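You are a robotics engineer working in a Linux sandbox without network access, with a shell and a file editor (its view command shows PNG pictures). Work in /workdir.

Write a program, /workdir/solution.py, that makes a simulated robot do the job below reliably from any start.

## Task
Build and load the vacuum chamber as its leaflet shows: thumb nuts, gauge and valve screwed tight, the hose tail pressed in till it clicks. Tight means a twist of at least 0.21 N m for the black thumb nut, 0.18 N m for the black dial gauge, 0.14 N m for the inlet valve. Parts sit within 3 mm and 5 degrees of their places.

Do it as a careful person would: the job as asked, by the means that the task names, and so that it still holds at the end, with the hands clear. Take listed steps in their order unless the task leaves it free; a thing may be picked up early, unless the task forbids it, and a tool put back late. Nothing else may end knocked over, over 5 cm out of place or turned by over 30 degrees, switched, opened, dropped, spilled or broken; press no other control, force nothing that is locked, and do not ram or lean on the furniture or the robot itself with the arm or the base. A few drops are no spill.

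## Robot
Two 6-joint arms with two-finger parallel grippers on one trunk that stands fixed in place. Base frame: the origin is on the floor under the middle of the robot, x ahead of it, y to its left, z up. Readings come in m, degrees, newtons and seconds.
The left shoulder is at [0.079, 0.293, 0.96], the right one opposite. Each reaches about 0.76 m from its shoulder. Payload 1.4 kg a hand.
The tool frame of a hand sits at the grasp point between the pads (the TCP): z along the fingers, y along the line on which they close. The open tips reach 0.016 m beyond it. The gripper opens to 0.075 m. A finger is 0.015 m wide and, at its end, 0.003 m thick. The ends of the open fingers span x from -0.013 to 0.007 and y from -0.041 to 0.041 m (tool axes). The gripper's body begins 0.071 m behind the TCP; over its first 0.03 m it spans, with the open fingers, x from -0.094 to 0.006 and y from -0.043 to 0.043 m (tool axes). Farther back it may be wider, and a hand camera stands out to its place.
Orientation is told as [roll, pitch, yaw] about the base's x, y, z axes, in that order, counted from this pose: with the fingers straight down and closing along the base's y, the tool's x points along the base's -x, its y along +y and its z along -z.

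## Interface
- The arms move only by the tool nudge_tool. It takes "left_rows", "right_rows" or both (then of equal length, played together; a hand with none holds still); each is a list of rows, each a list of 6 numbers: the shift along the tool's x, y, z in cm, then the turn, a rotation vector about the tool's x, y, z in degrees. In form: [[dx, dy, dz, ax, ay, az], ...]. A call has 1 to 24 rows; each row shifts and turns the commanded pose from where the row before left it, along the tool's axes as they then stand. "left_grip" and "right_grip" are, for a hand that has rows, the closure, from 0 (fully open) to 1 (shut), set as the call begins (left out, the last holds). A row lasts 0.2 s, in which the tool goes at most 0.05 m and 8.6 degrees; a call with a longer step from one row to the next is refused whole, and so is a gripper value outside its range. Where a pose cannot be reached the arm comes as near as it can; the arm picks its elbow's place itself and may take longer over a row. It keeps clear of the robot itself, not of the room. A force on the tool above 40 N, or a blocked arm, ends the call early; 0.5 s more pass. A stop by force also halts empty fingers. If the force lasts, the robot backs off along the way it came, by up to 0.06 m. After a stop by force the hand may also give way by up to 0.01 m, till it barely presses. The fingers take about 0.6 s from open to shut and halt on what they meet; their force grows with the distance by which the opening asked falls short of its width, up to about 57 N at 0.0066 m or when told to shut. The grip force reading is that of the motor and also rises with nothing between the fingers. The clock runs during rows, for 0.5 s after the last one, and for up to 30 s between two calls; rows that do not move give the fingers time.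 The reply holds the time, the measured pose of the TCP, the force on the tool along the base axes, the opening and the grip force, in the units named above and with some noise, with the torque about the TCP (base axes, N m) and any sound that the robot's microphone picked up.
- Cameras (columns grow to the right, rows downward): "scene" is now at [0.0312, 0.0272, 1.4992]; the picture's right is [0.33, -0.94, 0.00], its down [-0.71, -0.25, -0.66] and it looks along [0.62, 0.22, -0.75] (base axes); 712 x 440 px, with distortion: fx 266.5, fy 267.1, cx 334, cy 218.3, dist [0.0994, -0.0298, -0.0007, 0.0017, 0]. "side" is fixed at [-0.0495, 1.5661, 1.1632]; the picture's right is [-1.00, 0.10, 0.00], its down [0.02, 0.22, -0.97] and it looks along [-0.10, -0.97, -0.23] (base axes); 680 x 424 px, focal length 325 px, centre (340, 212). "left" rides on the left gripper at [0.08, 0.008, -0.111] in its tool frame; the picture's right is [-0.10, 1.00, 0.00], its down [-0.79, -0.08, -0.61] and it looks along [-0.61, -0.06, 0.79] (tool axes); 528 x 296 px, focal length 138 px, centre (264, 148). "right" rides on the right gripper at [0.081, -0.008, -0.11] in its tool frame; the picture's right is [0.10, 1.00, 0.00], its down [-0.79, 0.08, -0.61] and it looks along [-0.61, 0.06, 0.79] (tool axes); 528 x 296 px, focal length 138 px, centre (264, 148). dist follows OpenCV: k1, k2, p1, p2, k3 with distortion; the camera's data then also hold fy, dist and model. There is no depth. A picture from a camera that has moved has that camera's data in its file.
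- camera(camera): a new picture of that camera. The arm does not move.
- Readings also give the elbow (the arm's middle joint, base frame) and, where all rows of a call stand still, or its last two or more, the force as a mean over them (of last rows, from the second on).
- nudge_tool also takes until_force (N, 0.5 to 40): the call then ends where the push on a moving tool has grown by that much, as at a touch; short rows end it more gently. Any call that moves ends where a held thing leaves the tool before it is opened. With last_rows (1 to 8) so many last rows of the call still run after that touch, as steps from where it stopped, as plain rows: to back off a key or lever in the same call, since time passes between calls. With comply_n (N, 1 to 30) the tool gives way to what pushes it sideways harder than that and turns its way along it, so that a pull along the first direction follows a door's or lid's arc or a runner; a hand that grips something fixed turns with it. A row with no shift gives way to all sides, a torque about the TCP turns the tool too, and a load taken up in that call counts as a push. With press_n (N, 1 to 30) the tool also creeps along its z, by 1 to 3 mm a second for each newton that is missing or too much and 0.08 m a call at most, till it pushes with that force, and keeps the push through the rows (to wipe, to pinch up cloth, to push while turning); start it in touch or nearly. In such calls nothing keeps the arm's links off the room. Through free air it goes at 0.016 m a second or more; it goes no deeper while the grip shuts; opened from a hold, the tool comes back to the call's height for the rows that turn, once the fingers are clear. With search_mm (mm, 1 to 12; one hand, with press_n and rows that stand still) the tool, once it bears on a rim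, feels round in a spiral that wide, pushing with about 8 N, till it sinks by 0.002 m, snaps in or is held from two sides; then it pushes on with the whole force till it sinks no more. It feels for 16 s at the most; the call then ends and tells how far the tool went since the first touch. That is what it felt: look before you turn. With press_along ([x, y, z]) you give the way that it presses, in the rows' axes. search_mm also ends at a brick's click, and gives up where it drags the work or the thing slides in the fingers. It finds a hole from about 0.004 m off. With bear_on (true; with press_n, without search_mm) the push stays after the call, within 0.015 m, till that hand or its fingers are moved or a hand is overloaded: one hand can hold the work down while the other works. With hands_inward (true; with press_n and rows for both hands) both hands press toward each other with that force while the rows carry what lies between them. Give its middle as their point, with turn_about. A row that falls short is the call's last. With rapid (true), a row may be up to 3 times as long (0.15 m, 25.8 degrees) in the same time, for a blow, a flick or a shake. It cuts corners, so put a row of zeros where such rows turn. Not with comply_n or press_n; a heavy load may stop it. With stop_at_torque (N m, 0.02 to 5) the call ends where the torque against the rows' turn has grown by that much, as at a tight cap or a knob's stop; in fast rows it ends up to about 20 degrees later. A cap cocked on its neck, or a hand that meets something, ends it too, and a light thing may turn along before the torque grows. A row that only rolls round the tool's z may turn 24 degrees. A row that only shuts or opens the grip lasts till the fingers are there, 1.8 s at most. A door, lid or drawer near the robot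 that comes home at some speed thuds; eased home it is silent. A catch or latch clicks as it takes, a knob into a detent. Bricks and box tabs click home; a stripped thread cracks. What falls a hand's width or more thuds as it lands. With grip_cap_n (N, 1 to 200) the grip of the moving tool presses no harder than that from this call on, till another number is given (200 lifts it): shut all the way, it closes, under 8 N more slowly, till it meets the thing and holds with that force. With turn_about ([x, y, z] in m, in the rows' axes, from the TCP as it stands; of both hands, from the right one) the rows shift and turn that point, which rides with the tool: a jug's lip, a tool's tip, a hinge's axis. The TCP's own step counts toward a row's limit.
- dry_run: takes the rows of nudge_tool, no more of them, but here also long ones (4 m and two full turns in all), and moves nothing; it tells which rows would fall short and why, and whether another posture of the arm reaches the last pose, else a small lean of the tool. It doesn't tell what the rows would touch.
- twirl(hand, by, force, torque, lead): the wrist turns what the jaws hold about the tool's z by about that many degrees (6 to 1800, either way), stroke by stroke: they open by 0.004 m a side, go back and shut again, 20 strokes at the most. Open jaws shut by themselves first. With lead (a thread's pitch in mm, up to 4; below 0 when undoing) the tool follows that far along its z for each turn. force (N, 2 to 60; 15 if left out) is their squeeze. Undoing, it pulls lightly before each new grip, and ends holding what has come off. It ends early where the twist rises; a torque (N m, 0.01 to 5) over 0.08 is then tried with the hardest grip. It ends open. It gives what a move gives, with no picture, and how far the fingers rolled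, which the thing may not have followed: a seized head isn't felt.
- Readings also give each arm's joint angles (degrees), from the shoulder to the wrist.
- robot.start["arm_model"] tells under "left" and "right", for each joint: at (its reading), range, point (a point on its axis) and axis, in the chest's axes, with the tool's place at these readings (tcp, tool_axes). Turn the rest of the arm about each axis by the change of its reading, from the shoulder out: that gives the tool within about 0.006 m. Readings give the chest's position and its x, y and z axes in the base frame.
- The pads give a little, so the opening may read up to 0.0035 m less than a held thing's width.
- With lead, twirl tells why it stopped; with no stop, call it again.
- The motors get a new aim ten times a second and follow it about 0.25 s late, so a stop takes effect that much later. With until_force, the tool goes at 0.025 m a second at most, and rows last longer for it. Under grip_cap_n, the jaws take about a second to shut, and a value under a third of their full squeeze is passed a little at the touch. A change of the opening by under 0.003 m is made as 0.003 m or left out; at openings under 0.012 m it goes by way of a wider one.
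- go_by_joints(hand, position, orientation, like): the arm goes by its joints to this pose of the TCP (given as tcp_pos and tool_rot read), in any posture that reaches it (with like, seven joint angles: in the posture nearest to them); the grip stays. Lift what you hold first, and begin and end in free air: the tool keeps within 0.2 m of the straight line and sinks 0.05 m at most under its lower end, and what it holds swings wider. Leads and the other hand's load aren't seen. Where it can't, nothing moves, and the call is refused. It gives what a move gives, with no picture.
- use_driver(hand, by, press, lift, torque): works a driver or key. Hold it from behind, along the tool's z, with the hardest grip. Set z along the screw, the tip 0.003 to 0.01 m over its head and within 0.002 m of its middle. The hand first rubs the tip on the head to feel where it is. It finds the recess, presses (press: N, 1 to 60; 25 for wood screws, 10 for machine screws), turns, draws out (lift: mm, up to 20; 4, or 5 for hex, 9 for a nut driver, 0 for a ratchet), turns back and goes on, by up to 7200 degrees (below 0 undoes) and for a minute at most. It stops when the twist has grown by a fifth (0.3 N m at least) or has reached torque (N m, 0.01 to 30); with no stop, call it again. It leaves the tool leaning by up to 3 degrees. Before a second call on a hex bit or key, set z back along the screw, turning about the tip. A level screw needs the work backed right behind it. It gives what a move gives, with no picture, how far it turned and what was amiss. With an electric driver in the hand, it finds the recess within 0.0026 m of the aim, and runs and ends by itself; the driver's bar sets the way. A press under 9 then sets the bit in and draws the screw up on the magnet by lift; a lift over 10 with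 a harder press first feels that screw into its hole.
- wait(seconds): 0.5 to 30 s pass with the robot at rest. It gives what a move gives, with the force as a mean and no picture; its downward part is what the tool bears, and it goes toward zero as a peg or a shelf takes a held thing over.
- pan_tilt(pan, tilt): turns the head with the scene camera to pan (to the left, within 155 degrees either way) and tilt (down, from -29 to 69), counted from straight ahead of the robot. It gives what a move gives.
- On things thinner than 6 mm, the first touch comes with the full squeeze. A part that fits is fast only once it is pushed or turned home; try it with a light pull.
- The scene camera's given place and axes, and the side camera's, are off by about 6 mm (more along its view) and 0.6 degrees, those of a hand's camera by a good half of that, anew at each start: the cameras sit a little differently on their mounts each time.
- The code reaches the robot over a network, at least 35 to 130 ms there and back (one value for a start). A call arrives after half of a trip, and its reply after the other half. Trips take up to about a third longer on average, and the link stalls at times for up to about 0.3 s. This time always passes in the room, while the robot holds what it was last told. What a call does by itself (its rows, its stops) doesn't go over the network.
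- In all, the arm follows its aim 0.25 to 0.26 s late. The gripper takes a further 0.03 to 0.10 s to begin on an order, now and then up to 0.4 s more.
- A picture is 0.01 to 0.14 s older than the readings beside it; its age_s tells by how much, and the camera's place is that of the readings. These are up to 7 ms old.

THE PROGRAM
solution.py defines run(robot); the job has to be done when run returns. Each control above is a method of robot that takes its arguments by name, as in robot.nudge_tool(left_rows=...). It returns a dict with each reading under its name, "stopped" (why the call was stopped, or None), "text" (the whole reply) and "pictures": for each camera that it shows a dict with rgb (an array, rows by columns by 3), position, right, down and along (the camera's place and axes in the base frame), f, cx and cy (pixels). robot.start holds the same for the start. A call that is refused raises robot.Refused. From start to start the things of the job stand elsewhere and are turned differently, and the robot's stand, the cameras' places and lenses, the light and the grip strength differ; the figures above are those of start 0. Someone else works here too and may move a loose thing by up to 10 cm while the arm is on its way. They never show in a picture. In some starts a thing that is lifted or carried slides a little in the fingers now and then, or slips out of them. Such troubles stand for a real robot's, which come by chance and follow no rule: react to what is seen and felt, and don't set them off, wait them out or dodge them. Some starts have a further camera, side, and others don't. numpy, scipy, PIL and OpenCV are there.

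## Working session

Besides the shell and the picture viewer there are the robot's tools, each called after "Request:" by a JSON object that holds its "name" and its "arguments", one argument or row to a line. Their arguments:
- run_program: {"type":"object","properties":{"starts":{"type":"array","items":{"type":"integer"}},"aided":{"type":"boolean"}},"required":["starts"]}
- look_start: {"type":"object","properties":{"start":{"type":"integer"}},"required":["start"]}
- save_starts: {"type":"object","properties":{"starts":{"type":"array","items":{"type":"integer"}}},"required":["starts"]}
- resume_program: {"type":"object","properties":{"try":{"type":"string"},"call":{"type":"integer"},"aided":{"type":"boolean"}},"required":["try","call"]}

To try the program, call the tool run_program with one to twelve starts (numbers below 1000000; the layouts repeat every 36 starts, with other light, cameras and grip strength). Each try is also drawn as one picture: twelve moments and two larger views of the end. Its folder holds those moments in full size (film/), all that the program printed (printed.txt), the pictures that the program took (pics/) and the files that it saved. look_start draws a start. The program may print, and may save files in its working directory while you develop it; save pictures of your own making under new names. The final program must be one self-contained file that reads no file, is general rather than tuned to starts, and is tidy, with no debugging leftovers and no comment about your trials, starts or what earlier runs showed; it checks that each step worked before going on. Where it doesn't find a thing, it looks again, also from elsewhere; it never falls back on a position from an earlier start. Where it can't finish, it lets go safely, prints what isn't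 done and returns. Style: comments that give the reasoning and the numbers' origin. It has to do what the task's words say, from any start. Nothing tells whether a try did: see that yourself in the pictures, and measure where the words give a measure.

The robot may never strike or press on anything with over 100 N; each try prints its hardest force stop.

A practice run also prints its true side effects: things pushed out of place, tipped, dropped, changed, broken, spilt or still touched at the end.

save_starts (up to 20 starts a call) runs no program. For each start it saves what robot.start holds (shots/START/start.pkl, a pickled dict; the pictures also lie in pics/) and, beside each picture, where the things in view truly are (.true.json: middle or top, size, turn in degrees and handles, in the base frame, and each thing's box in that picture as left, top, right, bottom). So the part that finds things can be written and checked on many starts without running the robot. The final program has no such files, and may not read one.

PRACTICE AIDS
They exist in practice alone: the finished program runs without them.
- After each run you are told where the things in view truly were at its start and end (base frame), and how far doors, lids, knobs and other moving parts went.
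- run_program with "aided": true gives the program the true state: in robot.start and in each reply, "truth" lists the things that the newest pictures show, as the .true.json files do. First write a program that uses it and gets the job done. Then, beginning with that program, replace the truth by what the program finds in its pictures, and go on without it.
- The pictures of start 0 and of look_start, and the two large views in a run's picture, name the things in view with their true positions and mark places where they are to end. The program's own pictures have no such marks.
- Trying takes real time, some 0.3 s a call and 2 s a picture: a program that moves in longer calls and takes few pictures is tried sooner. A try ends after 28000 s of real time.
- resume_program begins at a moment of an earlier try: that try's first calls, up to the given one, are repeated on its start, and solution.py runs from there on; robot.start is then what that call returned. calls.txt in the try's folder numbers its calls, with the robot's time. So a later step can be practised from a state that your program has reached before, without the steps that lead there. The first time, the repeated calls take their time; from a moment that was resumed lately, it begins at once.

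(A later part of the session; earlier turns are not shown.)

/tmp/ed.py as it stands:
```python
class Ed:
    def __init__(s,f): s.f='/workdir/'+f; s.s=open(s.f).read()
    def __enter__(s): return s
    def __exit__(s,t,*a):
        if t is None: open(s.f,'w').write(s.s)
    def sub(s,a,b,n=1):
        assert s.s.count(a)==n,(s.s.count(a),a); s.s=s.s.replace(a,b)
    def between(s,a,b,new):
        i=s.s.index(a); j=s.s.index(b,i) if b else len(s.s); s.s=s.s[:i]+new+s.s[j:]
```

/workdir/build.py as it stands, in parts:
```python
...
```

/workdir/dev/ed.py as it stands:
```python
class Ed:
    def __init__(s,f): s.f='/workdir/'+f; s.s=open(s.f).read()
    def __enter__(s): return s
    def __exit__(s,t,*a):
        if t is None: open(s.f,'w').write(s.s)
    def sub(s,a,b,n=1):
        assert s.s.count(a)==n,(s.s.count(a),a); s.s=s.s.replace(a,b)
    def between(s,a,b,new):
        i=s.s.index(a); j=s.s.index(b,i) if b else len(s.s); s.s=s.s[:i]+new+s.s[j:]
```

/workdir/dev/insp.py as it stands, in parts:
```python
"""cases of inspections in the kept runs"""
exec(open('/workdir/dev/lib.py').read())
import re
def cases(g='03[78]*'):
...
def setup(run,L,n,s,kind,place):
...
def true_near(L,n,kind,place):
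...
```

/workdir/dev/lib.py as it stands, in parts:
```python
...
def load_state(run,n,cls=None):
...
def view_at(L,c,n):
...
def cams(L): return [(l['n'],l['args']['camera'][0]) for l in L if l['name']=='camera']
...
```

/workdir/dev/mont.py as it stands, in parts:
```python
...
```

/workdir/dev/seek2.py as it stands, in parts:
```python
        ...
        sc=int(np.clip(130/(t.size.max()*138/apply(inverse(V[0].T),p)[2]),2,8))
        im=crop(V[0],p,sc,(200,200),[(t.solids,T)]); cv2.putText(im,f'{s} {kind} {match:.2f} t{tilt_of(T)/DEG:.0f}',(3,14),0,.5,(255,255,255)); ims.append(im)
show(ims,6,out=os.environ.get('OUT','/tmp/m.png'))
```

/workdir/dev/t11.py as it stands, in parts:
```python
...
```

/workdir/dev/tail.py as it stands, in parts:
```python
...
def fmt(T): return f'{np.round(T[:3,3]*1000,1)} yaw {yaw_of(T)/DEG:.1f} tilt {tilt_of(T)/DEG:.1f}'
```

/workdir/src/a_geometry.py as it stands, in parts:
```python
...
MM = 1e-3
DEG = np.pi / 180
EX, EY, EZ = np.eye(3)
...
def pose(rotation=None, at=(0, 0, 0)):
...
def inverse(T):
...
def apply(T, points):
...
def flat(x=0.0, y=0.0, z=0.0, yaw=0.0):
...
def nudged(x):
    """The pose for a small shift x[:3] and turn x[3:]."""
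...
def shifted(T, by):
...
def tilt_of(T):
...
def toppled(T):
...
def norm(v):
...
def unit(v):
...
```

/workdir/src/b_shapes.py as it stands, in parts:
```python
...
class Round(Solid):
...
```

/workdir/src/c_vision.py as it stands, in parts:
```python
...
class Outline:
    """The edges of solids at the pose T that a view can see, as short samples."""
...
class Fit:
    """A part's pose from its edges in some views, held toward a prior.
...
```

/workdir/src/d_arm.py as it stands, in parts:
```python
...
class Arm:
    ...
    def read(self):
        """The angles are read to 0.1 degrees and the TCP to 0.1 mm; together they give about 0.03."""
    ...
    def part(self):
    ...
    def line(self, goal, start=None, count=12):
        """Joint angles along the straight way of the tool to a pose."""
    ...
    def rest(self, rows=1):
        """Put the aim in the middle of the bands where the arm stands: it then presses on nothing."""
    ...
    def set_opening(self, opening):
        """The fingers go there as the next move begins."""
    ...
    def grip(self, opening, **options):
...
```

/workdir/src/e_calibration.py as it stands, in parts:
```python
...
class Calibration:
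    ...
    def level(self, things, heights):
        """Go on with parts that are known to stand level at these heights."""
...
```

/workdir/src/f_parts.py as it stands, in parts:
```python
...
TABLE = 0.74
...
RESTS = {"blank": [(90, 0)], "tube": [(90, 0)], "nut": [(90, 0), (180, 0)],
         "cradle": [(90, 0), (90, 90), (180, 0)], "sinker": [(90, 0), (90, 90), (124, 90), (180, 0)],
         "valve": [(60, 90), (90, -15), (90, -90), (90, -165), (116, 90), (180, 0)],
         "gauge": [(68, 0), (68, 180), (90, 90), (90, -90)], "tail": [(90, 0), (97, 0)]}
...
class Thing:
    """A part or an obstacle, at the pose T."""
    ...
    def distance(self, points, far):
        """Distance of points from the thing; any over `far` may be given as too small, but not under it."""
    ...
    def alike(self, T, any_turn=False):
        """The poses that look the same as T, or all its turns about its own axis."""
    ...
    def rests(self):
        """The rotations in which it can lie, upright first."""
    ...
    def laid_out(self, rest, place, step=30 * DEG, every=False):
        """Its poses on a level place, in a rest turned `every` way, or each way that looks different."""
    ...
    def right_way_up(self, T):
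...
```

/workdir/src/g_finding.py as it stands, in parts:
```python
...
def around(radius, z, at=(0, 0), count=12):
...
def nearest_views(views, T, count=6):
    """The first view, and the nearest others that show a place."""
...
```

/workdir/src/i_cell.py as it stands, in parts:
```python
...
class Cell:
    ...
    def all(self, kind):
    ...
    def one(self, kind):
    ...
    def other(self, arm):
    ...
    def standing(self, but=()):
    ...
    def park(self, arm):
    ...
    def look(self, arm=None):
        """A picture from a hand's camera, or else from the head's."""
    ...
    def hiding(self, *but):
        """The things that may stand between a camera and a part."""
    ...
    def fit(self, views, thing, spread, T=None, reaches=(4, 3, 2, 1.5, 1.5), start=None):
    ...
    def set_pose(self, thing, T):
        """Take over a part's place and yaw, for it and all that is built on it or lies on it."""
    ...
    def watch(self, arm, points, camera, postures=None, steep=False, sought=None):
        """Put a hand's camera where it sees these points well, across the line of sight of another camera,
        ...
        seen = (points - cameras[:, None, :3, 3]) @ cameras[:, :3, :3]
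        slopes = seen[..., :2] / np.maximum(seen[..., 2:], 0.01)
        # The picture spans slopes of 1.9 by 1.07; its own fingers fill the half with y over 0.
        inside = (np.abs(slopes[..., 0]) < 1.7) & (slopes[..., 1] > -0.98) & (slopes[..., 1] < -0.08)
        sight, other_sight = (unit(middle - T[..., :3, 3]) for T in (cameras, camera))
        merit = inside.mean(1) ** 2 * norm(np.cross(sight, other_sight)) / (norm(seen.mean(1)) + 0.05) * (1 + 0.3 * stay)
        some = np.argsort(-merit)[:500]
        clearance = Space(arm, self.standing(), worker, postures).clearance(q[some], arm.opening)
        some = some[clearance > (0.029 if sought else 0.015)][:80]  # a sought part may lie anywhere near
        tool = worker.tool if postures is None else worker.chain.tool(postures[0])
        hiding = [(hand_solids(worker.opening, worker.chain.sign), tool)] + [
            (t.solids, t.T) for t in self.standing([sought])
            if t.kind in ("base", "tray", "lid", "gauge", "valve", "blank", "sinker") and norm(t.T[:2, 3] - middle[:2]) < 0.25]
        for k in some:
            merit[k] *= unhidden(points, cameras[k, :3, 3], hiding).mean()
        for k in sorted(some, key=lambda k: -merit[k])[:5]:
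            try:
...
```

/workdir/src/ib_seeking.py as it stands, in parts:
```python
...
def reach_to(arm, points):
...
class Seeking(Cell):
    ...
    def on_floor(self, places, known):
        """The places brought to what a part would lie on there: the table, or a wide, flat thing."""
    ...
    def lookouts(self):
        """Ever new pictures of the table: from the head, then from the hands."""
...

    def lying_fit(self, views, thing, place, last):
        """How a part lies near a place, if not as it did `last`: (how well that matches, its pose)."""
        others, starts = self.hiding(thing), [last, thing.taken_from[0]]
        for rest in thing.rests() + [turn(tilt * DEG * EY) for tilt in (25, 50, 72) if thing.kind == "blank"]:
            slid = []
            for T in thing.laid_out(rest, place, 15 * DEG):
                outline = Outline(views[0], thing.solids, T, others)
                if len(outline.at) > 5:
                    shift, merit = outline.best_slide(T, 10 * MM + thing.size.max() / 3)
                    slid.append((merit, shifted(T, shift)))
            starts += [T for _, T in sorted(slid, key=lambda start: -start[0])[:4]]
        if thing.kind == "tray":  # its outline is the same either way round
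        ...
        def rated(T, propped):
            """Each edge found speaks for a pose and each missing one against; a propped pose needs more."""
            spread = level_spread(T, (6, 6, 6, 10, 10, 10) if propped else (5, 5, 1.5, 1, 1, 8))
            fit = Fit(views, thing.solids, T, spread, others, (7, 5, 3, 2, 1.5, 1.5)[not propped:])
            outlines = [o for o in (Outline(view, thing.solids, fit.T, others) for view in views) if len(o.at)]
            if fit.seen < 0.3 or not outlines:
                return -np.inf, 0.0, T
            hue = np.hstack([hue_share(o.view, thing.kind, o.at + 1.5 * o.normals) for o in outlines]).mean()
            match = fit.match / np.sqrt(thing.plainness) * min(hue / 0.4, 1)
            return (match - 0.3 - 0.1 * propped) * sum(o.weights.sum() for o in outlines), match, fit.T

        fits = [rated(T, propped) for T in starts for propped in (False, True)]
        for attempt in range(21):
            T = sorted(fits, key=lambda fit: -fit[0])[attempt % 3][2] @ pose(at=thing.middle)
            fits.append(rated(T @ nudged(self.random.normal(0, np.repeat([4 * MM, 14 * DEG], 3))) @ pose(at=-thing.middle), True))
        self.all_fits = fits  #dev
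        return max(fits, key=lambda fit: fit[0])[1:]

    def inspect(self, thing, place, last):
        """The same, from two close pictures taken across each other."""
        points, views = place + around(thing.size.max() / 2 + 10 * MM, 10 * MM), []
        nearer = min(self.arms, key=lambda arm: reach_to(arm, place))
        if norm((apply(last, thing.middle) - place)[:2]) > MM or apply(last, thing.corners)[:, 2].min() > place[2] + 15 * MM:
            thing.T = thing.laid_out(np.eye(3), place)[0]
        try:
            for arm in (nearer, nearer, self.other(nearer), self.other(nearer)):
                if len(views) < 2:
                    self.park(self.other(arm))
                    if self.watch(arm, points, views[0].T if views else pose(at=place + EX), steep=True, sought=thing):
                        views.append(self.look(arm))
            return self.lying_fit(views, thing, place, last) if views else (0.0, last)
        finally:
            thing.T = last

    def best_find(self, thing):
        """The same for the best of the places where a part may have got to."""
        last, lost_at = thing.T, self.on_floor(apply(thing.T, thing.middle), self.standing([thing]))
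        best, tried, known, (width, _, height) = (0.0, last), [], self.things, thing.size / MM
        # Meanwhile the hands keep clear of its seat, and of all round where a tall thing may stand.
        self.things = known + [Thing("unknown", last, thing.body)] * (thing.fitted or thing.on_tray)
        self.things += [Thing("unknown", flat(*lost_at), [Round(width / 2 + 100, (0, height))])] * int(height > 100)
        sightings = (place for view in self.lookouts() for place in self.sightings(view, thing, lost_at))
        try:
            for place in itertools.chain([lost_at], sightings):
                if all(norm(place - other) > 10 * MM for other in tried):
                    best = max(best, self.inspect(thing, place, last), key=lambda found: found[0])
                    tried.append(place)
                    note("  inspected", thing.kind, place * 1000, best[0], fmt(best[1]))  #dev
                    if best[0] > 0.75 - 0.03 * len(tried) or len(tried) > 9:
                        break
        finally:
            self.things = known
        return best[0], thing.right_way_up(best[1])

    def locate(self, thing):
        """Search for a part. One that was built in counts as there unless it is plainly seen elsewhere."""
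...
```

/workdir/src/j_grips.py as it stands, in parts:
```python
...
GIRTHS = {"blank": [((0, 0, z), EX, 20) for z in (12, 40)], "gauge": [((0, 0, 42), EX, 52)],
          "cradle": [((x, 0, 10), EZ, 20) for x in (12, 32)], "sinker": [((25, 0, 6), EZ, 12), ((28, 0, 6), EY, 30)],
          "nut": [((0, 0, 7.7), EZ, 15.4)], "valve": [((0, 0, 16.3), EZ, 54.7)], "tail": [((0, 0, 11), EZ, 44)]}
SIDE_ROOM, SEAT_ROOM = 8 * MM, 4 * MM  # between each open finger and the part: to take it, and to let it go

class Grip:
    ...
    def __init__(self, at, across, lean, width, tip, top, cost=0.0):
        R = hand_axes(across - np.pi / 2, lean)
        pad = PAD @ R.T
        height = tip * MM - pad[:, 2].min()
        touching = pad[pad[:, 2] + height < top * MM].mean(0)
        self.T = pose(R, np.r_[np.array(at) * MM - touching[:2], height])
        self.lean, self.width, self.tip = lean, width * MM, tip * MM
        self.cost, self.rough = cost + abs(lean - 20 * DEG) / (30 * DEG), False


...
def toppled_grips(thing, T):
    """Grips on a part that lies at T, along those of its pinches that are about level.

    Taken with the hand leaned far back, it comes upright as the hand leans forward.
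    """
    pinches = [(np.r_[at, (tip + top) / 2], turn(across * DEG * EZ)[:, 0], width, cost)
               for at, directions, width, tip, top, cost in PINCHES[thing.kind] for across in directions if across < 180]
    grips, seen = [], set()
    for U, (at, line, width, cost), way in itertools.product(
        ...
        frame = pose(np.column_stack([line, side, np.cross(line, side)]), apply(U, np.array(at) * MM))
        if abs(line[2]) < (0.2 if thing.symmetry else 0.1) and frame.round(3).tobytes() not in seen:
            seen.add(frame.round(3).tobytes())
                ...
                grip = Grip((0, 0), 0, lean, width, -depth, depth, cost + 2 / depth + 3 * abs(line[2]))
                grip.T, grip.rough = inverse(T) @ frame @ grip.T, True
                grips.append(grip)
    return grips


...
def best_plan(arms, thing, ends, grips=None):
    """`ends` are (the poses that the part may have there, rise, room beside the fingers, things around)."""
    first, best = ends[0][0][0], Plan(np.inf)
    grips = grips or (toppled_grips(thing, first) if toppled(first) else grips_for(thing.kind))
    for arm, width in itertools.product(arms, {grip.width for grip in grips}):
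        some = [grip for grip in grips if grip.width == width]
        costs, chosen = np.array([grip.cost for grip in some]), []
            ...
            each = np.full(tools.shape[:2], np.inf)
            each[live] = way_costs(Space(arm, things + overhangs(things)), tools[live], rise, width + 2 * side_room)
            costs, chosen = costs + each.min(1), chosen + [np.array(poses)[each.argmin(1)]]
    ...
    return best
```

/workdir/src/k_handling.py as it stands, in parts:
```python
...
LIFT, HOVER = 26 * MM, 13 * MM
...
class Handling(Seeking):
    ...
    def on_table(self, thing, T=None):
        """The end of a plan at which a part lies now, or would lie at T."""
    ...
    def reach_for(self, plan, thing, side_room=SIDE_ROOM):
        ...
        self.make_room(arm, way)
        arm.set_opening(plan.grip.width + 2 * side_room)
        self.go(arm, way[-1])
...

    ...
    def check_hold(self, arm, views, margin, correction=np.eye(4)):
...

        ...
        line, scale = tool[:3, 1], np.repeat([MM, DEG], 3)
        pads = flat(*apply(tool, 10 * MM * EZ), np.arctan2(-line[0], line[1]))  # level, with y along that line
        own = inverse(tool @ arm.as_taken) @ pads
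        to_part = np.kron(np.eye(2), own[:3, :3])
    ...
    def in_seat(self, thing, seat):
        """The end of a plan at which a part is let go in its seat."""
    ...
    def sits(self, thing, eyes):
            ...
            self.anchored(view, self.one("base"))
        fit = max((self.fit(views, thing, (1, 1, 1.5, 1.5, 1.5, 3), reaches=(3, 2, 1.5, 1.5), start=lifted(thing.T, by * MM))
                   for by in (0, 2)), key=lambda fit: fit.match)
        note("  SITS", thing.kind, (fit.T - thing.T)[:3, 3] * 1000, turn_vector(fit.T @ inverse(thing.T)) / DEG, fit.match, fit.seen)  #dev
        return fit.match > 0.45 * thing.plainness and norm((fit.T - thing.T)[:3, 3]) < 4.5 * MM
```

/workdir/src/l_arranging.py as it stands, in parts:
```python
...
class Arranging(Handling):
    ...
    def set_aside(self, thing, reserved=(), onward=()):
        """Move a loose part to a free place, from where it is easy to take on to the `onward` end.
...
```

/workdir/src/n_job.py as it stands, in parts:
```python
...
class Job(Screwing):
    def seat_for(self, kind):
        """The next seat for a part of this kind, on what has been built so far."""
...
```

View /tmp/m.png

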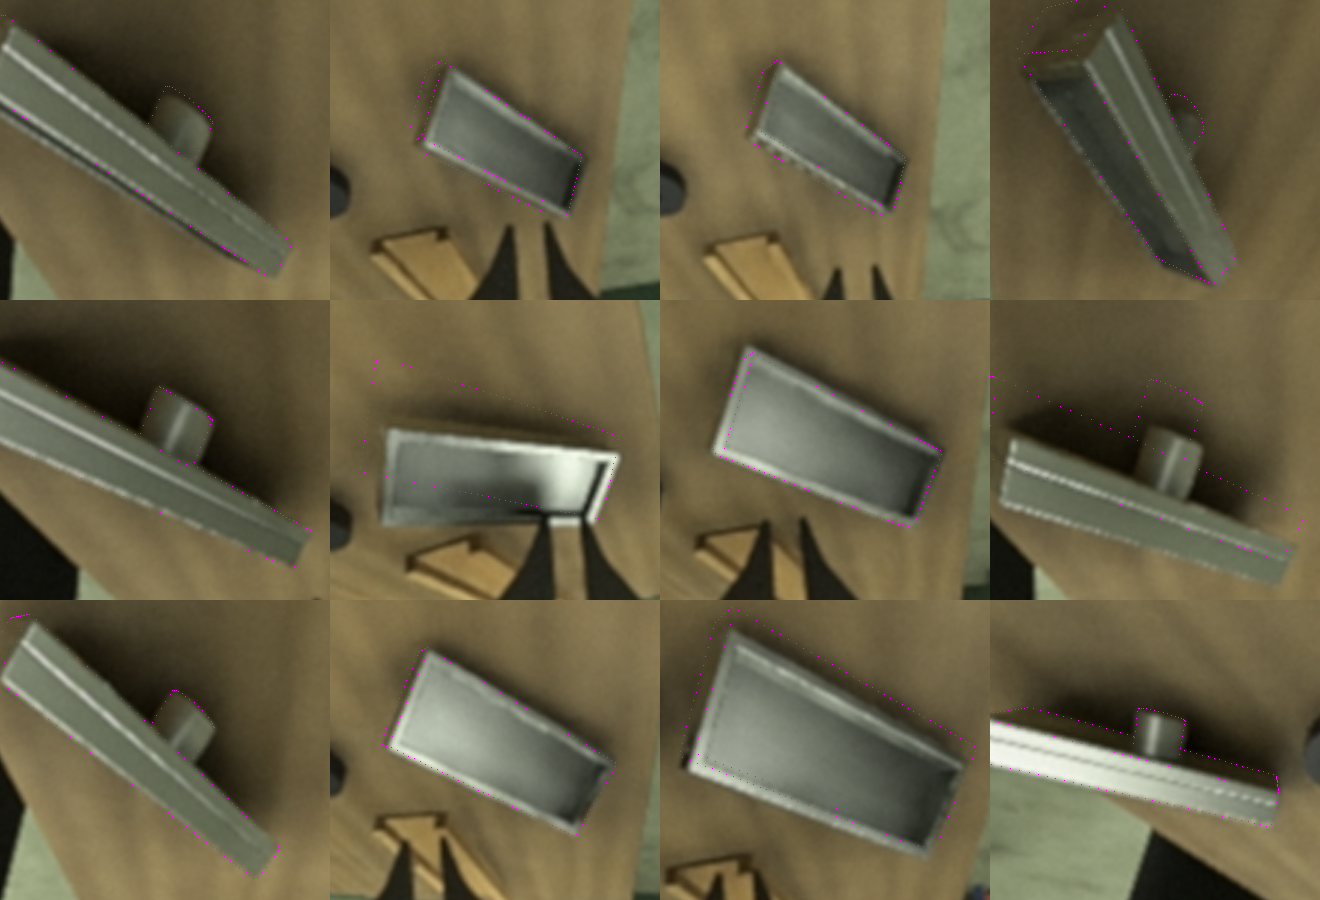

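```bash
cd /workdir && cat > /tmp/e5.py <<'EOF'
exec(open('dev/ed.py').read())
with Ed('src/ib_seeking.py') as e:
    e.between('    def lying_fit(self','        for rest in thing.rests() +','''    def can_lie(self, thing, T, filling):
        """Whether a part, given by points that fill it, would rest on something at T, and not inside anything."""
        points, known = apply(T, filling), [t for t in self.standing([thing]) if t.kind != "unknown"]
        gaps = np.array([points[:, 2] - TABLE] + [t.distance(points, 10 * MM) for t in known])
        inside = gaps[[True] + [bool(t.solids) for t in known]].min(0) < -1.5 * MM
        return gaps.min() < 6 * MM and inside.mean() < 0.3 + 0.7 * (thing.size[2] < 4 * MM) + 1e-6

    def lying_fit(self, views, thing, place, last):
        """How a part lies near a place, if not as it did `last`: (how well that matches, its pose)."""
        def near(T, to=place, within=25 * MM + thing.size.max() / 2):
            return norm((apply(T, thing.middle) - to)[:2]) < within

        former, filling = [last, thing.taken_from[0]], self.random.uniform(*thing.bounds, (2000, 3))
        others, starts, filling = self.hiding(thing), list(filter(near, former)), filling[thing.distance(filling, MM) < 0]
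''')
    e.sub('''            if fit.seen < 0.3 or not outlines:
''','''            if fit.seen < 0.3 or not outlines or not near(fit.T) or not self.can_lie(thing, fit.T, filling):
''')
    e.sub('''        for attempt in range(21):
            T = sorted(fits, key=lambda fit: -fit[0])[attempt % 3][2] @ pose(at=thing.middle)
            fits.append(rated(T @ nudged(self.random.normal(0, np.repeat([4 * MM, 14 * DEG], 3))) @ pose(at=-thing.middle), True))
''','''        for attempt in range(27):  # shake the best three, ever less
            T = sorted(fits, key=lambda fit: -fit[0])[attempt % 3][2] @ pose(at=thing.middle)
            shake = self.random.normal(0, np.repeat([5 * MM, 16 * DEG], 3)) * (1 - attempt / 27)
            fits.append(rated(T @ nudged(shake) @ pose(at=-thing.middle), True))
''')
EOF
python /tmp/e5.py; python build.py dev/t11.py; cat > dev/insp2.py <<'EOF'
exec(open('/workdir/dev/insp.py').read())
FV={}
for g in sys.argv[1:]:
  for run,L,n,s,kind,place,match,found in cases(g):
    if run=='037_start15' and n>400: continue
    c,t,V=setup(run,L,n,s,kind,place); last=t.T
    if run not in FV: FV[run]=[view_at(L,c,k) for k,_ in cams(L)[:15]]
    c.first_views=FV[run]
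    if norm((apply(last,t.middle)-place)[:2])>5*MM: t.T=t.laid_out(np.eye(3),place)[0]
    m,T=c.lying_fit(V,t,place,last); tr=true_near(L,n,kind,place)
    b=Fit(nearest_views(c.first_views,T,3)[1:],t.solids,T,(3,3,2,1,1,1),reaches=(2,1.5)); w=sum(Outline(v,t.solids,T,c.hiding(t)).weights.sum() for v in V)
    print(run[1:3]+run[9:].rjust(3),n,kind,np.round(place[:2]*1000),f'was {match} now {m:.2f} before {b.match:.2f} w {w:.0f}',np.round(apply(T,t.middle)*1000),round(tilt_of(T)/DEG),'| true',tr and (np.round(np.array(tr['centre'])*1000).astype(int).tolist(),tr['tilt']),flush=True)
EOF
export OMP_NUM_THREADS=1 OPENBLAS_NUM_THREADS=1; (timeout 570 python dev/insp2.py '037*' > /tmp/o1.txt 2>&1 &  timeout 570 python dev/insp2.py '038*' > /tmp/o2.txt 2>&1; wait); cat /tmp/o1.txt /tmp/o2.txt | sed 's/\. / /g; s/\.\]/]/g; s/  */ /g' | cut -c1-140
```

```text
3133 lines
Traceback (most recent call last):
 File "/workdir/dev/insp2.py", line 10, in <module>
 m,T=c.lying_fit(V,t,place,last); tr=true_near(L,n,kind,place)
 ~~~~~~~~~~~^^^^^^^^^^^^^^^^
 File "/workdir/src/ib_seeking.py", line 123, in lying_fit
 fits = [rated(T, propped) for T in starts for propped in (False, True)]
 ~~~~~^^^^^^^^^^^^
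 File "/workdir/src/ib_seeking.py", line 117, in rated
 if fit.seen < 0.3 or not outlines or not near(fit.T) or not self.can_lie(thing, fit.T, filling):
 ~~~~~~~~~~~~^^^^^^^^^^^^^^^^^^^^^^^
 File "/workdir/src/ib_seeking.py", line 92, in can_lie
 return gaps.min() < 6 * MM and inside.mean() < 0.3 + 0.7 * (thing.size[2] < 4 * MM) + 1e-6
 ~~~~~~~~^^
ValueError: zero-size array to reduction operation minimum which has no identity
Traceback (most recent call last):
 File "/workdir/dev/insp2.py", line 10, in <module>
 m,T=c.lying_fit(V,t,place,last); tr=true_near(L,n,kind,place)
 ~~~~~~~~~~~^^^^^^^^^^^^^^^^
 File "/workdir/src/ib_seeking.py", line 123, in lying_fit
 fits = [rated(T, propped) for T in starts for propped in (False, True)]
 ~~~~~^^^^^^^^^^^^
 File "/workdir/src/ib_seeking.py", line 117, in rated
 if fit.seen < 0.3 or not outlines or not near(fit.T) or not self.can_lie(thing, fit.T, filling):
 ~~~~~~~~~~~~^^^^^^^^^^^^^^^^^^^^^^^
 File "/workdir/src/ib_seeking.py", line 92, in can_lie
 return gaps.min() < 6 * MM and inside.mean() < 0.3 + 0.7 * (thing.size[2] < 4 * MM) + 1e-6
 ~~~~~~~~^^
ValueError: zero-size array to reduction operation minimum which has no identity
```

```bash
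cd /workdir && cat > /tmp/e6.py <<'EOF'
exec(open('dev/ed.py').read())
with Ed('src/ib_seeking.py') as e:
    e.sub('''.min(0) < -1.5 * MM
        return gaps.min() < 6 * MM and inside.mean() < 0.3 + 0.7 * (thing.size[2] < 4 * MM) + 1e-6''','''.min(0) < -3 * MM
        return gaps.min() < 6 * MM and inside.mean() < 0.25''')
    e.sub('''        others, starts, filling = self.hiding(thing), list(filter(near, former)), filling[thing.distance(filling, MM) < 0]
''','''        filling = filling[thing.distance(apply(thing.T, filling), MM) < 0]
        others, starts = self.hiding(thing), list(filter(near, former))
''')
EOF
python /tmp/e6.py; python build.py dev/t11.py
export OMP_NUM_THREADS=1 OPENBLAS_NUM_THREADS=1; (timeout 570 python dev/insp2.py '037*' > /tmp/o1.txt 2>&1 &  timeout 570 python dev/insp2.py '038*' > /tmp/o2.txt 2>&1; wait); cat /tmp/o1.txt /tmp/o2.txt | sed 's/\. / /g; s/\.\]/]/g; s/  */ /g' | cut -c1-140 | head -70
```

```text
3134 lines
37 0 510 sinker [414 282] was 0.78 now 0.78 before 0.33 w 235 [399 294 753] 1 | true ([402, 290, 752], 0)
37 1 293 sinker [314 305] was 0.77 now 0.78 before 0.16 w 229 [293 325 753] 1 | true ([295, 324, 752], 0)
37 10 106 base [411 71] was 0.49 now 0.78 before 0.13 w 964 [425 66 823] 1 | true ([422, 65, 820], 0)
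37 10 115 base [358 63] was 0.53 now 0.64 before 0.13 w 722 [424 65 822] 1 | true ([422, 65, 820], 0)
37 10 127 base [430 27] was 0.53 now 0.43 before 0.10 w 981 [431 70 819] 1 | true ([422, 65, 820], 0)
37 10 139 base [346 129] was 0.71 now 0.83 before 0.13 w 589 [426 65 822] 1 | true ([422, 65, 820], 0)
37 10 428 sinker [419 179] was 0.83 now 0.83 before 0.01 w 201 [430 215 753] 1 | true ([427, 214, 752], 0)
37 15 354 tube [634 391] was 0.08 now 0.45 before 0.05 w 402 [574 441 794] 2 | true ([570, 435, 795], 0)
37 15 363 tube [576 438] was 0.61 now 0.62 before 0.06 w 523 [569 438 796] 0 | true ([570, 435, 795], 0)
37 15 367 tube [510 396] was 0.61 now 0.18 before 0.06 w 439 [537 430 793] 89 | true ([570, 435, 795], 0)
37 15 373 tube [642 480] was 0.61 now 0.13 before 0.06 w 335 [641 526 793] 90 | true ([583, 433, 795], 0)
37 15 380 tube [690 201] was 0.61 now 0.20 before 0.13 w 416 [708 166 795] 2 | true ([535, 262, 794], 90)
37 15 391 tube [569 439] was 0.01 now 0.10 before 0.04 w 353 [612 467 796] 90 | true ([533, 261, 793], 90)
37 15 399 tube [549 279] was 0.9 now 0.90 before 0.06 w 469 [533 267 794] 90 | true ([533, 261, 793], 90)
37 17 350 sinker [644 196] was 0.84 now 0.83 before 0.10 w 211 [642 197 754] 0 | true ([642, 193, 752], 0)
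37 17 369 sinker [643 196] was 0.94 now 0.94 before 0.10 w 179 [643 196 754] 0 | true ([642, 193, 752], 0)
37 17 414 tube [ 786 -147] was 0.46 now 0.82 before 0.35 w 148 [ 753 -151 796] 87 | true ([745, 254, 795], 0)
37 17 422 tube [750 243] was 0.64 now 0.76 before 0.05 w 514 [745 256 795] 0 | true ([745, 254, 795], 0)
37 17 426 tube [672 243] was 0.64 now 0.14 before 0.06 w 426 [646 266 794] 0 | true ([745, 254, 795], 0)
37 17 435 tube [ 774 -270] was 0.64 now 0.57 before 0.13 w 203 [ 780 -220 799] 75 | true ([745, 254, 795], 0)
37 7 934 tail [ 493 -201] was 0.58 now 0.75 before 0.61 w 162 [ 494 -201 772] 1 | true None
37 7 943 tail [ 487 -240] was 0.63 now 0.72 before 0.63 w 151 [ 493 -200 771] 1 | true None
37 7 949 tail [475 -75] was 0.91 now 0.29 before 0.29 w 152 [490 -86 765] 97 | true None
37 7 966 tail [ 493 -201] was 0.62 now 0.74 before 0.63 w 162 [ 493 -201 772] 1 | true None
37 7 975 tail [ 487 -240] was 0.63 now 0.70 before 0.64 w 142 [ 493 -202 772] 3 | true None
37 7 980 tail [475 -78] was 0.75 now 0.45 before 0.42 w 88 [488 -98 758] 90 | true None
38 11 88 base [562 33] was 0.88 now 0.88 before 0.77 w 853 [563 34 821] 1 | true ([562, 33, 820], 0)
38 12 470 sinker [471 317] was 0.76 now 0.76 before 0.79 w 225 [472 315 752] 1 | true ([471, 316, 752], 0)
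38 12 521 tube [633 335] was 0.12 now 0.12 before 0.08 w 328 [659 340 796] 1 | true ([576, 405, 795], 0)
38 12 529 tube [580 384] was 0.98 now 0.98 before 0.05 w 417 [578 405 796] 0 | true ([576, 405, 795], 0)
38 14 156 black gasket [433 110] was 0.66 now 0.67 before 0.09 w 253 [435 106 765] 8 | true ([435, 108, 762], 7)
38 14 164 black gasket [450 93] was 0.7 now 0.70 before 0.10 w 232 [437 107 763] 7 | true ([435, 108, 762], 7)
38 14 172 black gasket [437 107] was 0.72 now 0.72 before 0.10 w 240 [437 107 763] 7 | true ([435, 108, 762], 7)
38 14 180 black gasket [450 93] was 0.76 now 0.76 before 0.09 w 235 [437 107 762] 7 | true ([435, 108, 762], 7)
38 14 284 tray [ 410 -146] was 0.81 now 0.81 before 0.73 w 317 [ 411 -147 754] 2 | true None
38 14 1182 ring [465 110] was 0.81 now 0.82 before 0.06 w 130 [468 111 890] 9 | true ([463, 109, 888], 8)
38 16 237 cradle [409 261] was 0.95 now 0.95 before 0.08 w 441 [382 259 757] 11 | true ([383, 259, 756], 10)
38 16 338 blank [408 89] was 0.7 now 0.68 before 0.20 w 141 [407 87 798] 0 | true ([407, 88, 797], 0)
38 16 346 blank [432 201] was 0.81 now 0.11 before 0.15 w 137 [414 168 779] 0 | true ([407, 88, 797], 0)
38 16 354 blank [ 412 -290] was 0.51 now 0.51 before 0.47 w 194 [ 400 -324 799] 0 | true ([401, -332, 785], 0)
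38 16 362 blank [ 459 -312] was 0.51 now 0.45 before 0.37 w 137 [ 422 -328 772] 50 | true ([401, -332, 785], 0)
38 16 371 blank [ 429 -297] was 0.51 now 0.44 before 0.54 w 167 [ 418 -300 769] 89 | true ([401, -332, 785], 0)
38 16 377 blank [ 438 -240] was 0.55 now 0.55 before 0.33 w 166 [ 429 -199 762] 72 | true ([401, -332, 785], 0)
38 16 382 blank [ 435 -354] was 0.71 now 0.50 before 0.40 w 155 [ 429 -338 780] 23 | true ([401, -332, 785], 0)
38 16 388 blank [ 419 -359] was 0.67 now 0.61 before 0.36 w 134 [ 402 -364 799] 1 | true ([399, -377, 785], 0)
38 16 396 blank [ 405 -297] was 0.87 now 0.41 before 0.35 w 157 [ 421 -288 779] 72 | true ([401, -332, 785], 0)
38 16 403 blank [ 420 -358] was 0.52 now 0.59 before 0.31 w 124 [ 421 -363 761] 100 | true ([399, -377, 785], 0)
38 16 410 blank [ 405 -297] was 0.63 now 0.55 before 0.33 w 114 [ 403 -318 793] 49 | true ([401, -332, 785], 0)
38 16 415 blank [ 459 -315] was 0.66 now 0.40 before 0.27 w 166 [ 423 -344 780] 25 | true ([401, -332, 785], 0)
38 4 279 sinker [313 274] was 0.52 now 0.64 before 0.04 w 267 [314 296 753] 120 | true ([314, 292, 752], 125)
38 4 286 sinker [313 274] was 0.68 now 0.61 before 0.04 w 244 [312 297 753] 121 | true ([314, 292, 752], 125)
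38 4 294 sinker [313 274] was 0.62 now 0.46 before 0.04 w 220 [313 294 754] 126 | true ([314, 292, 752], 125)
38 4 302 sinker [313 274] was 0.64 now 0.70 before 0.04 w 228 [310 296 755] 127 | true ([312, 292, 752], 125)
38 4 310 sinker [313 274] was 0.77 now 0.84 before 0.03 w 231 [311 295 755] 126 | true ([312, 292, 752], 125)
38 4 318 sinker [311 293] was 0.68 now 0.69 before 0.03 w 266 [310 293 753] 125 | true ([312, 292, 752], 125)
38 4 329 sinker [741 147] was 0.71 now 0.40 before 0.37 w 182 [727 118 779] 90 | true ([312, 292, 752], 125)
38 9 139 base [376 65] was 0.88 now 0.88 before 0.10 w 811 [377 66 822] 0 | true ([377, 67, 820], 0)
```

```bash
cd /workdir && cat > /tmp/e7.py <<'EOF'
exec(open('dev/ed.py').read())
with Ed('src/ib_seeking.py') as e:
    e.sub('''            match = fit.match / np.sqrt(thing.plainness) * min(hue / 0.4, 1)
''','''            seen = sum(len(o.at) / o.whole for o in outlines) / len(views)
            match = fit.match / np.sqrt(thing.plainness) * min(hue / 0.4, 1) * min(seen / 0.4, 1)
''')
    e.between('''        self.all_fits = fits  #dev''',None,'''        self.all_fits = fits  #dev
        _, match, T = max(fits, key=lambda fit: fit[0])
        if not any(near(T, apply(old, thing.middle), thing.size.max() / 2) for old in former):
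            # Edges that were there from the start belong to something else.
            before = Fit(nearest_views(self.first_views, T, 3)[1:], thing.solids, T, (3, 3, 2, 1, 1, 1), reaches=(2, 1.5))
            match -= max(before.match - 0.15, 0)
        return match, T

    def keep_off(self, thing, place, radius):
        """While a part is sought, the hands stay over the height that it may have near a place."""
        height = max(15 * MM, *(np.ptp(thing.corners @ rest[2]) for rest in thing.rests()))
        room = Round((thing.size.max() / 2 + radius) / MM, (-400, height / MM))
        self.things = self.things + [Thing("unknown", flat(*place), [room])]

    def inspect(self, thing, place, last):
        """The same, from two close pictures taken across each other."""
        points, views = place + around(thing.size.max() / 2 + 10 * MM, 10 * MM), []
        nearer = min(self.arms, key=lambda arm: reach_to(arm, place))
        if norm((apply(last, thing.middle) - place)[:2]) > MM or apply(last, thing.corners)[:, 2].min() > place[2] + 15 * MM:
            thing.T = thing.laid_out(np.eye(3), place)[0]
        self.keep_off(thing, place, 15 * MM)
        for arm in (nearer, nearer, self.other(nearer), self.other(nearer)):
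            if len(views) < 2:
                with contextlib.suppress(Failed):
                    self.park(self.other(arm))
                if self.watch(arm, points, views[0].T if views else pose(at=place + EX), steep=True, sought=thing):
                    views.append(self.look(arm))
        return self.lying_fit(views, thing, place, last) if views else (0.0, last)

    def best_find(self, thing):
        """The same for the best of the places where a part may have got to."""
        last, lost_at = thing.T, self.on_floor(apply(thing.T, thing.middle), self.standing([thing]))
        best, tried, known = (0.0, last), [], self.things
        self.keep_off(thing, np.r_[lost_at[:2], TABLE], 0.1)
        self.things += [Thing("unknown", last, thing.body)] * (thing.fitted or thing.on_tray)
        sightings = (place for view in self.lookouts() for place in self.sightings(view, thing, lost_at))
        try:
            for place in itertools.chain([lost_at], sightings):
                if all(norm(place - other) > 10 * MM for other in tried[1:]):
                    best = max(best, self.inspect(thing, place, last), key=lambda found: found[0])
                    tried.append(place)
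                    note("  inspected", thing.kind, place * 1000, best[0], fmt(best[1]))  #dev
                    stayed = norm(apply(best[1], thing.middle) - apply(last, thing.middle)) < 3.5 * MM
                    if best[0] > (0.5 if stayed else 0.68 - 0.03 * len(tried)) or len(tried) > 9:
                        break
        finally:
            self.things, thing.T = known, last
        return best[0], thing.right_way_up(best[1])

    def locate(self, thing):
        """Search for a part. One that was built in counts as there unless it is plainly seen elsewhere."""
        last, (match, T) = thing.T, self.best_find(thing)
        shift = apply(T, thing.middle) - apply(last, thing.middle)
        tipped = tilt_of(inverse(T) @ last) > np.clip(6 * MM / thing.size.max(), 7 * DEG, 20 * DEG)
        as_before = abs(shift[2]) < 3.5 * MM and not tipped and not toppled(last)
        seated, thing.sought = thing.on_tray or thing.fitted, True
        if match < (0.6 if seated else 0.45) or (seated and as_before and norm(shift) < 3.5 * MM):
            return
        thing.on_tray = thing.fitted = False
        if as_before:
            self.set_pose(thing, T)
        else:
            thing.T = T
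''')
with Ed('src/i_cell.py') as e:
    e.sub('''some[clearance > (0.029 if sought else 0.015)][:80]  # a sought part may lie anywhere near''','''some[clearance > 0.015][:80]''')
with Ed('src/j_grips.py') as e:
    e.sub('''          "cradle": [((x, 0, 10), EZ, 20) for x in (12, 32)], "sinker": [((25, 0, 6), EZ, 12), ((28, 0, 6), EY, 30)],
''','''          "cradle": [((x, 0, 10), EZ, 20) for x in (12, 32)],
          "sinker": [((22, y, 6), EZ, 12) for y in (-9, 9)] + [((28, 0, 6), EY, 30)],
''')
    e.sub('''        self.lean, self.width, self.tip = lean, width * MM, tip * MM
''','''        self.lean, self.width, self.tip = lean, width * MM, tip * MM
        self.span = self.width  # what the fingers have to pass on their way down
''')
    e.sub('''        if abs(line[2]) < (0.2 if thing.symmetry else 0.1) and''','''        if abs(line[2]) < (0.65 if thing.symmetry else 0.1) and''')
    e.sub('''                grip.T, grip.rough = inverse(T) @ frame @ grip.T, True
''','''                grip.T, grip.rough = inverse(T) @ frame @ grip.T, True
                grip.span += round(2 * abs(line[2])) * 14 * MM
''')
    e.sub('''that are about level.''','''that are not too steep.''')
    e.sub('''    for arm, width in itertools.product(arms, {grip.width for grip in grips}):
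        some = [grip for grip in grips if grip.width == width]''','''    for arm, span in itertools.product(arms, {grip.span for grip in grips}):
        some = [grip for grip in grips if grip.span == span]''')
    e.sub('rise, width + 2 * side_room)','rise, span + 2 * side_room)')
with Ed('src/k_handling.py') as e:
    e.sub('arm.set_opening(plan.grip.width + 2 * side_room)','arm.set_opening(plan.grip.span + 2 * side_room)')
    e.sub('''        pads = flat(*apply(tool, 10 * MM * EZ), np.arctan2(-line[0], line[1]))  # level, with y along that line
''','''        level = unit(np.cross(line, EZ))
        pads = pose(np.column_stack([level, line, np.cross(level, line)]), apply(tool, 10 * MM * EZ))
''')
    e.between('''        fit = max((self.fit(views, thing, (1, 1, 1.5, 1.5, 1.5, 3), reaches''','''        note("  SITS"''','''        starts = [shifted(thing.T, 2 * MM * way) for way in (0 * EZ, EZ, EX, -EX, EY, -EY)]
        fit = max((self.fit(views, thing, (1, 1, 1.5, 1.5, 1.5, 3), reaches=(3, 2, 1.5, 1.5), start=start)
                   for start in starts), key=lambda fit: fit.match)
''')
EOF
python /tmp/e7.py; python build.py dev/t11.py; cat > /tmp/c4.py <<'EOF'
exec(open('/workdir/dev/lib.py').read())
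import time
c=load_state('038_start4',310); t=c.one('sinker'); T0=t.T.copy()
def take(s,plan,t): s.plan=plan
def put_down(s,arm,T): t.T=T
Job.take,Job.put_down,Job.locate=take,put_down,lambda s,t:None
def note(*a): pass
place=np.array([.33,.29,.74])
for T in [T0]+[t.laid_out(r,place,60*DEG)[k] for r in t.rests()[1:] for k in (0,2)]+[t.laid_out(t.rests()[3],place,60*DEG)[k] for k in (1,3,4,5)]:
    t.T=T; out=[f'{tilt_of(T)/DEG:.0f}']; t0=time.time(); seat=c.seat_for('sinker')
    try:
        for k in range(5):
            p=best_plan(c.arms,t,[c.on_table(t),c.in_seat(t,seat)])
            if p.arm: out.append(f'seat w{p.grip.width*1000:.0f} l{p.grip.lean/DEG:.0f} c{p.cost:.1f}'); break
            c.set_aside(t,onward=[c.in_seat(t,seat)]); p=c.plan; out.append(f'(w{p.grip.width*1000:.0f} l{p.grip.lean/DEG:.0f} c{p.cost:.1f}) {tilt_of(t.T)/DEG:.0f} xz{abs(t.T[2,0]):.0f}')
    except Failed as f: out.append(str(f))
    print(' > '.join(out),round(time.time()-t0),'s',flush=True)
EOF
timeout 550 python /tmp/c4.py
```

```text
3150 lines
125 > (w12 l6 c5.6) 124 xz0 > (w12 l24 c4.8) 124 xz0 > (w12 l18 c4.3) 124 xz0 > (w12 l18 c4.3) 124 xz0 > (w12 l18 c4.3) 124 xz0 71 s
90 > seat w30 l-30 c11.0 0 s
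90 > seat w30 l30 c7.0 1 s
90 > (w12 l42 c5.9) 90 xz0 > (w12 l42 c4.2) 90 xz0 > (w12 l42 c4.2) 90 xz0 > (w12 l42 c4.2) 90 xz0 > (w12 l42 c4.2) 90 xz0 31 s
90 > (w12 l-30 c10.3) 90 xz1 > seat w13 l52 c7.8 9 s
124 > (w12 l47 c8.9) 90 xz0 > (w12 l42 c4.2) 90 xz0 > (w12 l42 c4.2) 90 xz0 > (w12 l42 c4.2) 90 xz0 > (w12 l42 c4.2) 90 xz0 42 s
124 > (w12 l-30 c17.2) 90 xz1 > seat w13 l52 c7.8 18 s
180 > (w30 l-18 c21.3) 90 xz1 > seat w13 l-42 c8.1 24 s
180 > (w30 l-24 c12.1) 90 xz1 > seat w13 l-42 c8.1 28 s
124 > (w12 l6 c5.6) 124 xz0 > (w12 l24 c4.8) 124 xz0 > (w12 l18 c4.3) 124 xz0 > (w12 l18 c4.3) 124 xz0 > (w12 l18 c4.3) 124 xz0 70 s
124 > (w12 l24 c5.0) 124 xz0 > (w12 l18 c4.3) 124 xz0 > (w12 l18 c4.3) 124 xz0 > (w12 l18 c4.3) 124 xz0 > (w12 l18 c4.3) 124 xz0 66 s
124 > (w12 l30 c7.0) 90 xz0 > (w12 l24 c3.4) 90 xz0 > (w12 l24 c3.5) 90 xz0 > (w12 l24 c3.5) 90 xz0 > (w12 l24 c3.5) 90 xz0 41 s
124 > (w12 l30 c5.2) 90 xz0 > (w12 l24 c3.5) 90 xz0 > (w12 l24 c3.5) 90 xz0 > (w12 l24 c3.5) 90 xz0 > (w12 l24 c3.5) 90 xz0 34 s
```

```bash
cd /workdir && cat > /tmp/c5.py <<'EOF'
exec(open('/workdir/dev/lib.py').read())
c=load_state('038_start4',310); t=c.one('sinker'); R=t.rests()
for place in (np.array([.33,.29,.74]),np.array([.45,.29,.74])):
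  print(place)
  for a,b in ((2,0),(2,1),(3,2),(3,1),(3,0),(1,0),(4,1),(4,2)):
    out=[]
    for T in t.laid_out(R[a],place):
        t.T=T; end=([U for V in t.laid_out(R[b],place,every=True) for U in t.alike(V)],LIFT,SIDE_ROOM,[])
        p=best_plan(c.arms[:1],t,[([T],LIFT,SIDE_ROOM,[t]),end]); out.append(f'{p.cost:3.0f}/{p.grip.lean/DEG:<3.0f}' if p.arm else '   -   ')
    print(a,b,' '.join(out),flush=True)
EOF
time timeout 550 python /tmp/c5.py
```

```text
[0.33 0.29 0.74]
2 0    -       -       -       -       -       -       -       -       -       -       -       -   
2 1   6/30    7/30    8/-36   9/-30   8/-36   6/36    6/30    6/30    8/-36   9/-30   8/-36   6/30 
3 2   5/12    5/12    6/6     6/6     6/6     7/-6    8/-24   6/-6    6/6     6/6     6/6     5/12 
3 1   8/36    8/36    9/30   14/-30  12/-30  13/-30  13/-30  13/-30  12/-30  14/-24   9/30    8/36 
3 0    -       -       -       -       -       -       -       -       -       -       -       -   
1 0  12/-36   8/-42   8/-42   8/-42   8/-42    -       -       -      8/-42   7/-42   8/-42   8/-42
4 1   6/-36   6/-36   5/47    5/42    5/47    6/-36
4 2    -       -       -       -       -       -   
[0.45 0.29 0.74]
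2 0    -       -       -       -       -       -       -       -       -       -       -       -   
2 1   7/36    6/36    6/42    6/42    6/42    6/36    7/36    6/36    6/42    6/42    6/36    6/36 
3 2    -      7/30    6/18    5/18    5/18    5/18    5/18    5/18    5/18    5/18    6/18    7/30 
3 1    -      9/42    9/42    8/42    9/36    9/36    9/36    9/36    8/36    8/42    9/36    9/42 
3 0    -       -       -       -       -       -       -       -       -       -       -       -   
1 0    -       -      8/-42   7/-42   7/-42   8/52    8/52    8/52    7/-42   7/-42  10/-42    -   
4 1   3/47    4/47    5/47    5/-36   5/47    4/47 
4 2    -       -       -       -       -       -   
real	0m25.028s
user	0m23.372s
sys	0m1.803s
```

```bash
cd /workdir && cat > /tmp/c5.py <<'EOF'
exec(open('/workdir/dev/lib.py').read())
c=load_state('038_start4',310); t=c.one('sinker')
RESTS['sinker']=[(30,90),(30,0),(90,90),(90,0),(124,90),(150,90),(180,0)]; R=t.rests(); G=list(GIRTHS['sinker'])
place=np.array([.40,.29,.74])
def row(a,b):
    out=[]
    for T in t.laid_out(R[a],place):
        t.T=T; end=([U for V in t.laid_out(R[b],place,every=True) for U in t.alike(V)],LIFT,SIDE_ROOM,[])
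        p=best_plan(c.arms[:1],t,[([T],LIFT,SIDE_ROOM,[t]),end]); out.append(f'{p.cost:2.0f}/{p.grip.lean/DEG:.0f}/{p.grip.width*1000:.0f}'.ljust(9) if p.arm else '    -    ')
    print(a,b,' '.join(out),flush=True)
for z in (21,23,25):
    GIRTHS['sinker']=G+[((0,0,z),EX,13)]; print(z)
    for a,b in ((3,0),(3,1),(5,1)): row(a,b)
for a,b in ((4,2),(7,6),(1,0),(2,0),(6,5)): row(a,b)
EOF
time timeout 550 python /tmp/c5.py
```

```text
21
3 0     -         -         -     16/47/13   9/52/13  16/47/13      -     12/52/13   9/52/13      -         -         -    
3 1  7/18/12   6/18/12   6/18/12   6/18/12   6/18/12   6/18/12   7/18/12   6/18/12   6/18/12   6/18/12   6/18/12   6/18/12 
5 1     -         -         -         -         -         -         -         -         -         -         -         -    
23
3 0     -         -     10/-36/13 10/-36/13  8/52/13  11/47/13      -     10/47/13   8/52/13  10/-36/13 10/-36/13     -    
3 1  6/-18/13  6/-18/13  5/-18/13  6/-18/13  6/42/13   6/36/13   6/36/13   5/42/13   6/42/13   5/-18/13  5/-18/13  6/-18/13
5 1     -         -         -         -         -         -         -         -         -         -         -         -    
25
3 0     -         -      9/-36/13  9/-36/13  8/52/13  10/47/13      -      9/47/13   8/52/13   9/-36/13  9/-36/13     -    
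3 1  5/-18/13  5/-24/13  5/-24/13  5/36/13   5/36/13   4/36/13   5/30/13   4/36/13   5/36/13   5/-24/13  5/-24/13  5/-24/13
5 1     -         -         -         -         -         -         -         -         -         -         -         -    
4 2  3/-18/30  3/-24/30  3/-24/30  2/24/30   2/24/30   2/24/30   2/30/30   2/24/30   2/24/30   2/24/30   3/-24/30  3/-24/30
7 6  2/18/30   2/18/30   2/18/30   2/12/30   2/18/30   2/18/30 
1 0  3/-6/13   3/-6/13   3/-6/13   3/18/13   2/18/13   2/24/13   2/24/13   2/24/13   2/18/13   3/18/13   3/-6/13   3/-6/13 
2 0  2/0/30    2/0/30    2/0/30    1/24/30   1/24/30   1/24/30   1/24/30   1/24/30   1/24/30   1/24/30   2/0/30    2/0/30  
6 5     -         -         -         -         -         -         -         -         -         -         -         -    
real	0m25.621s
user	0m23.912s
sys	0m1.879s
```

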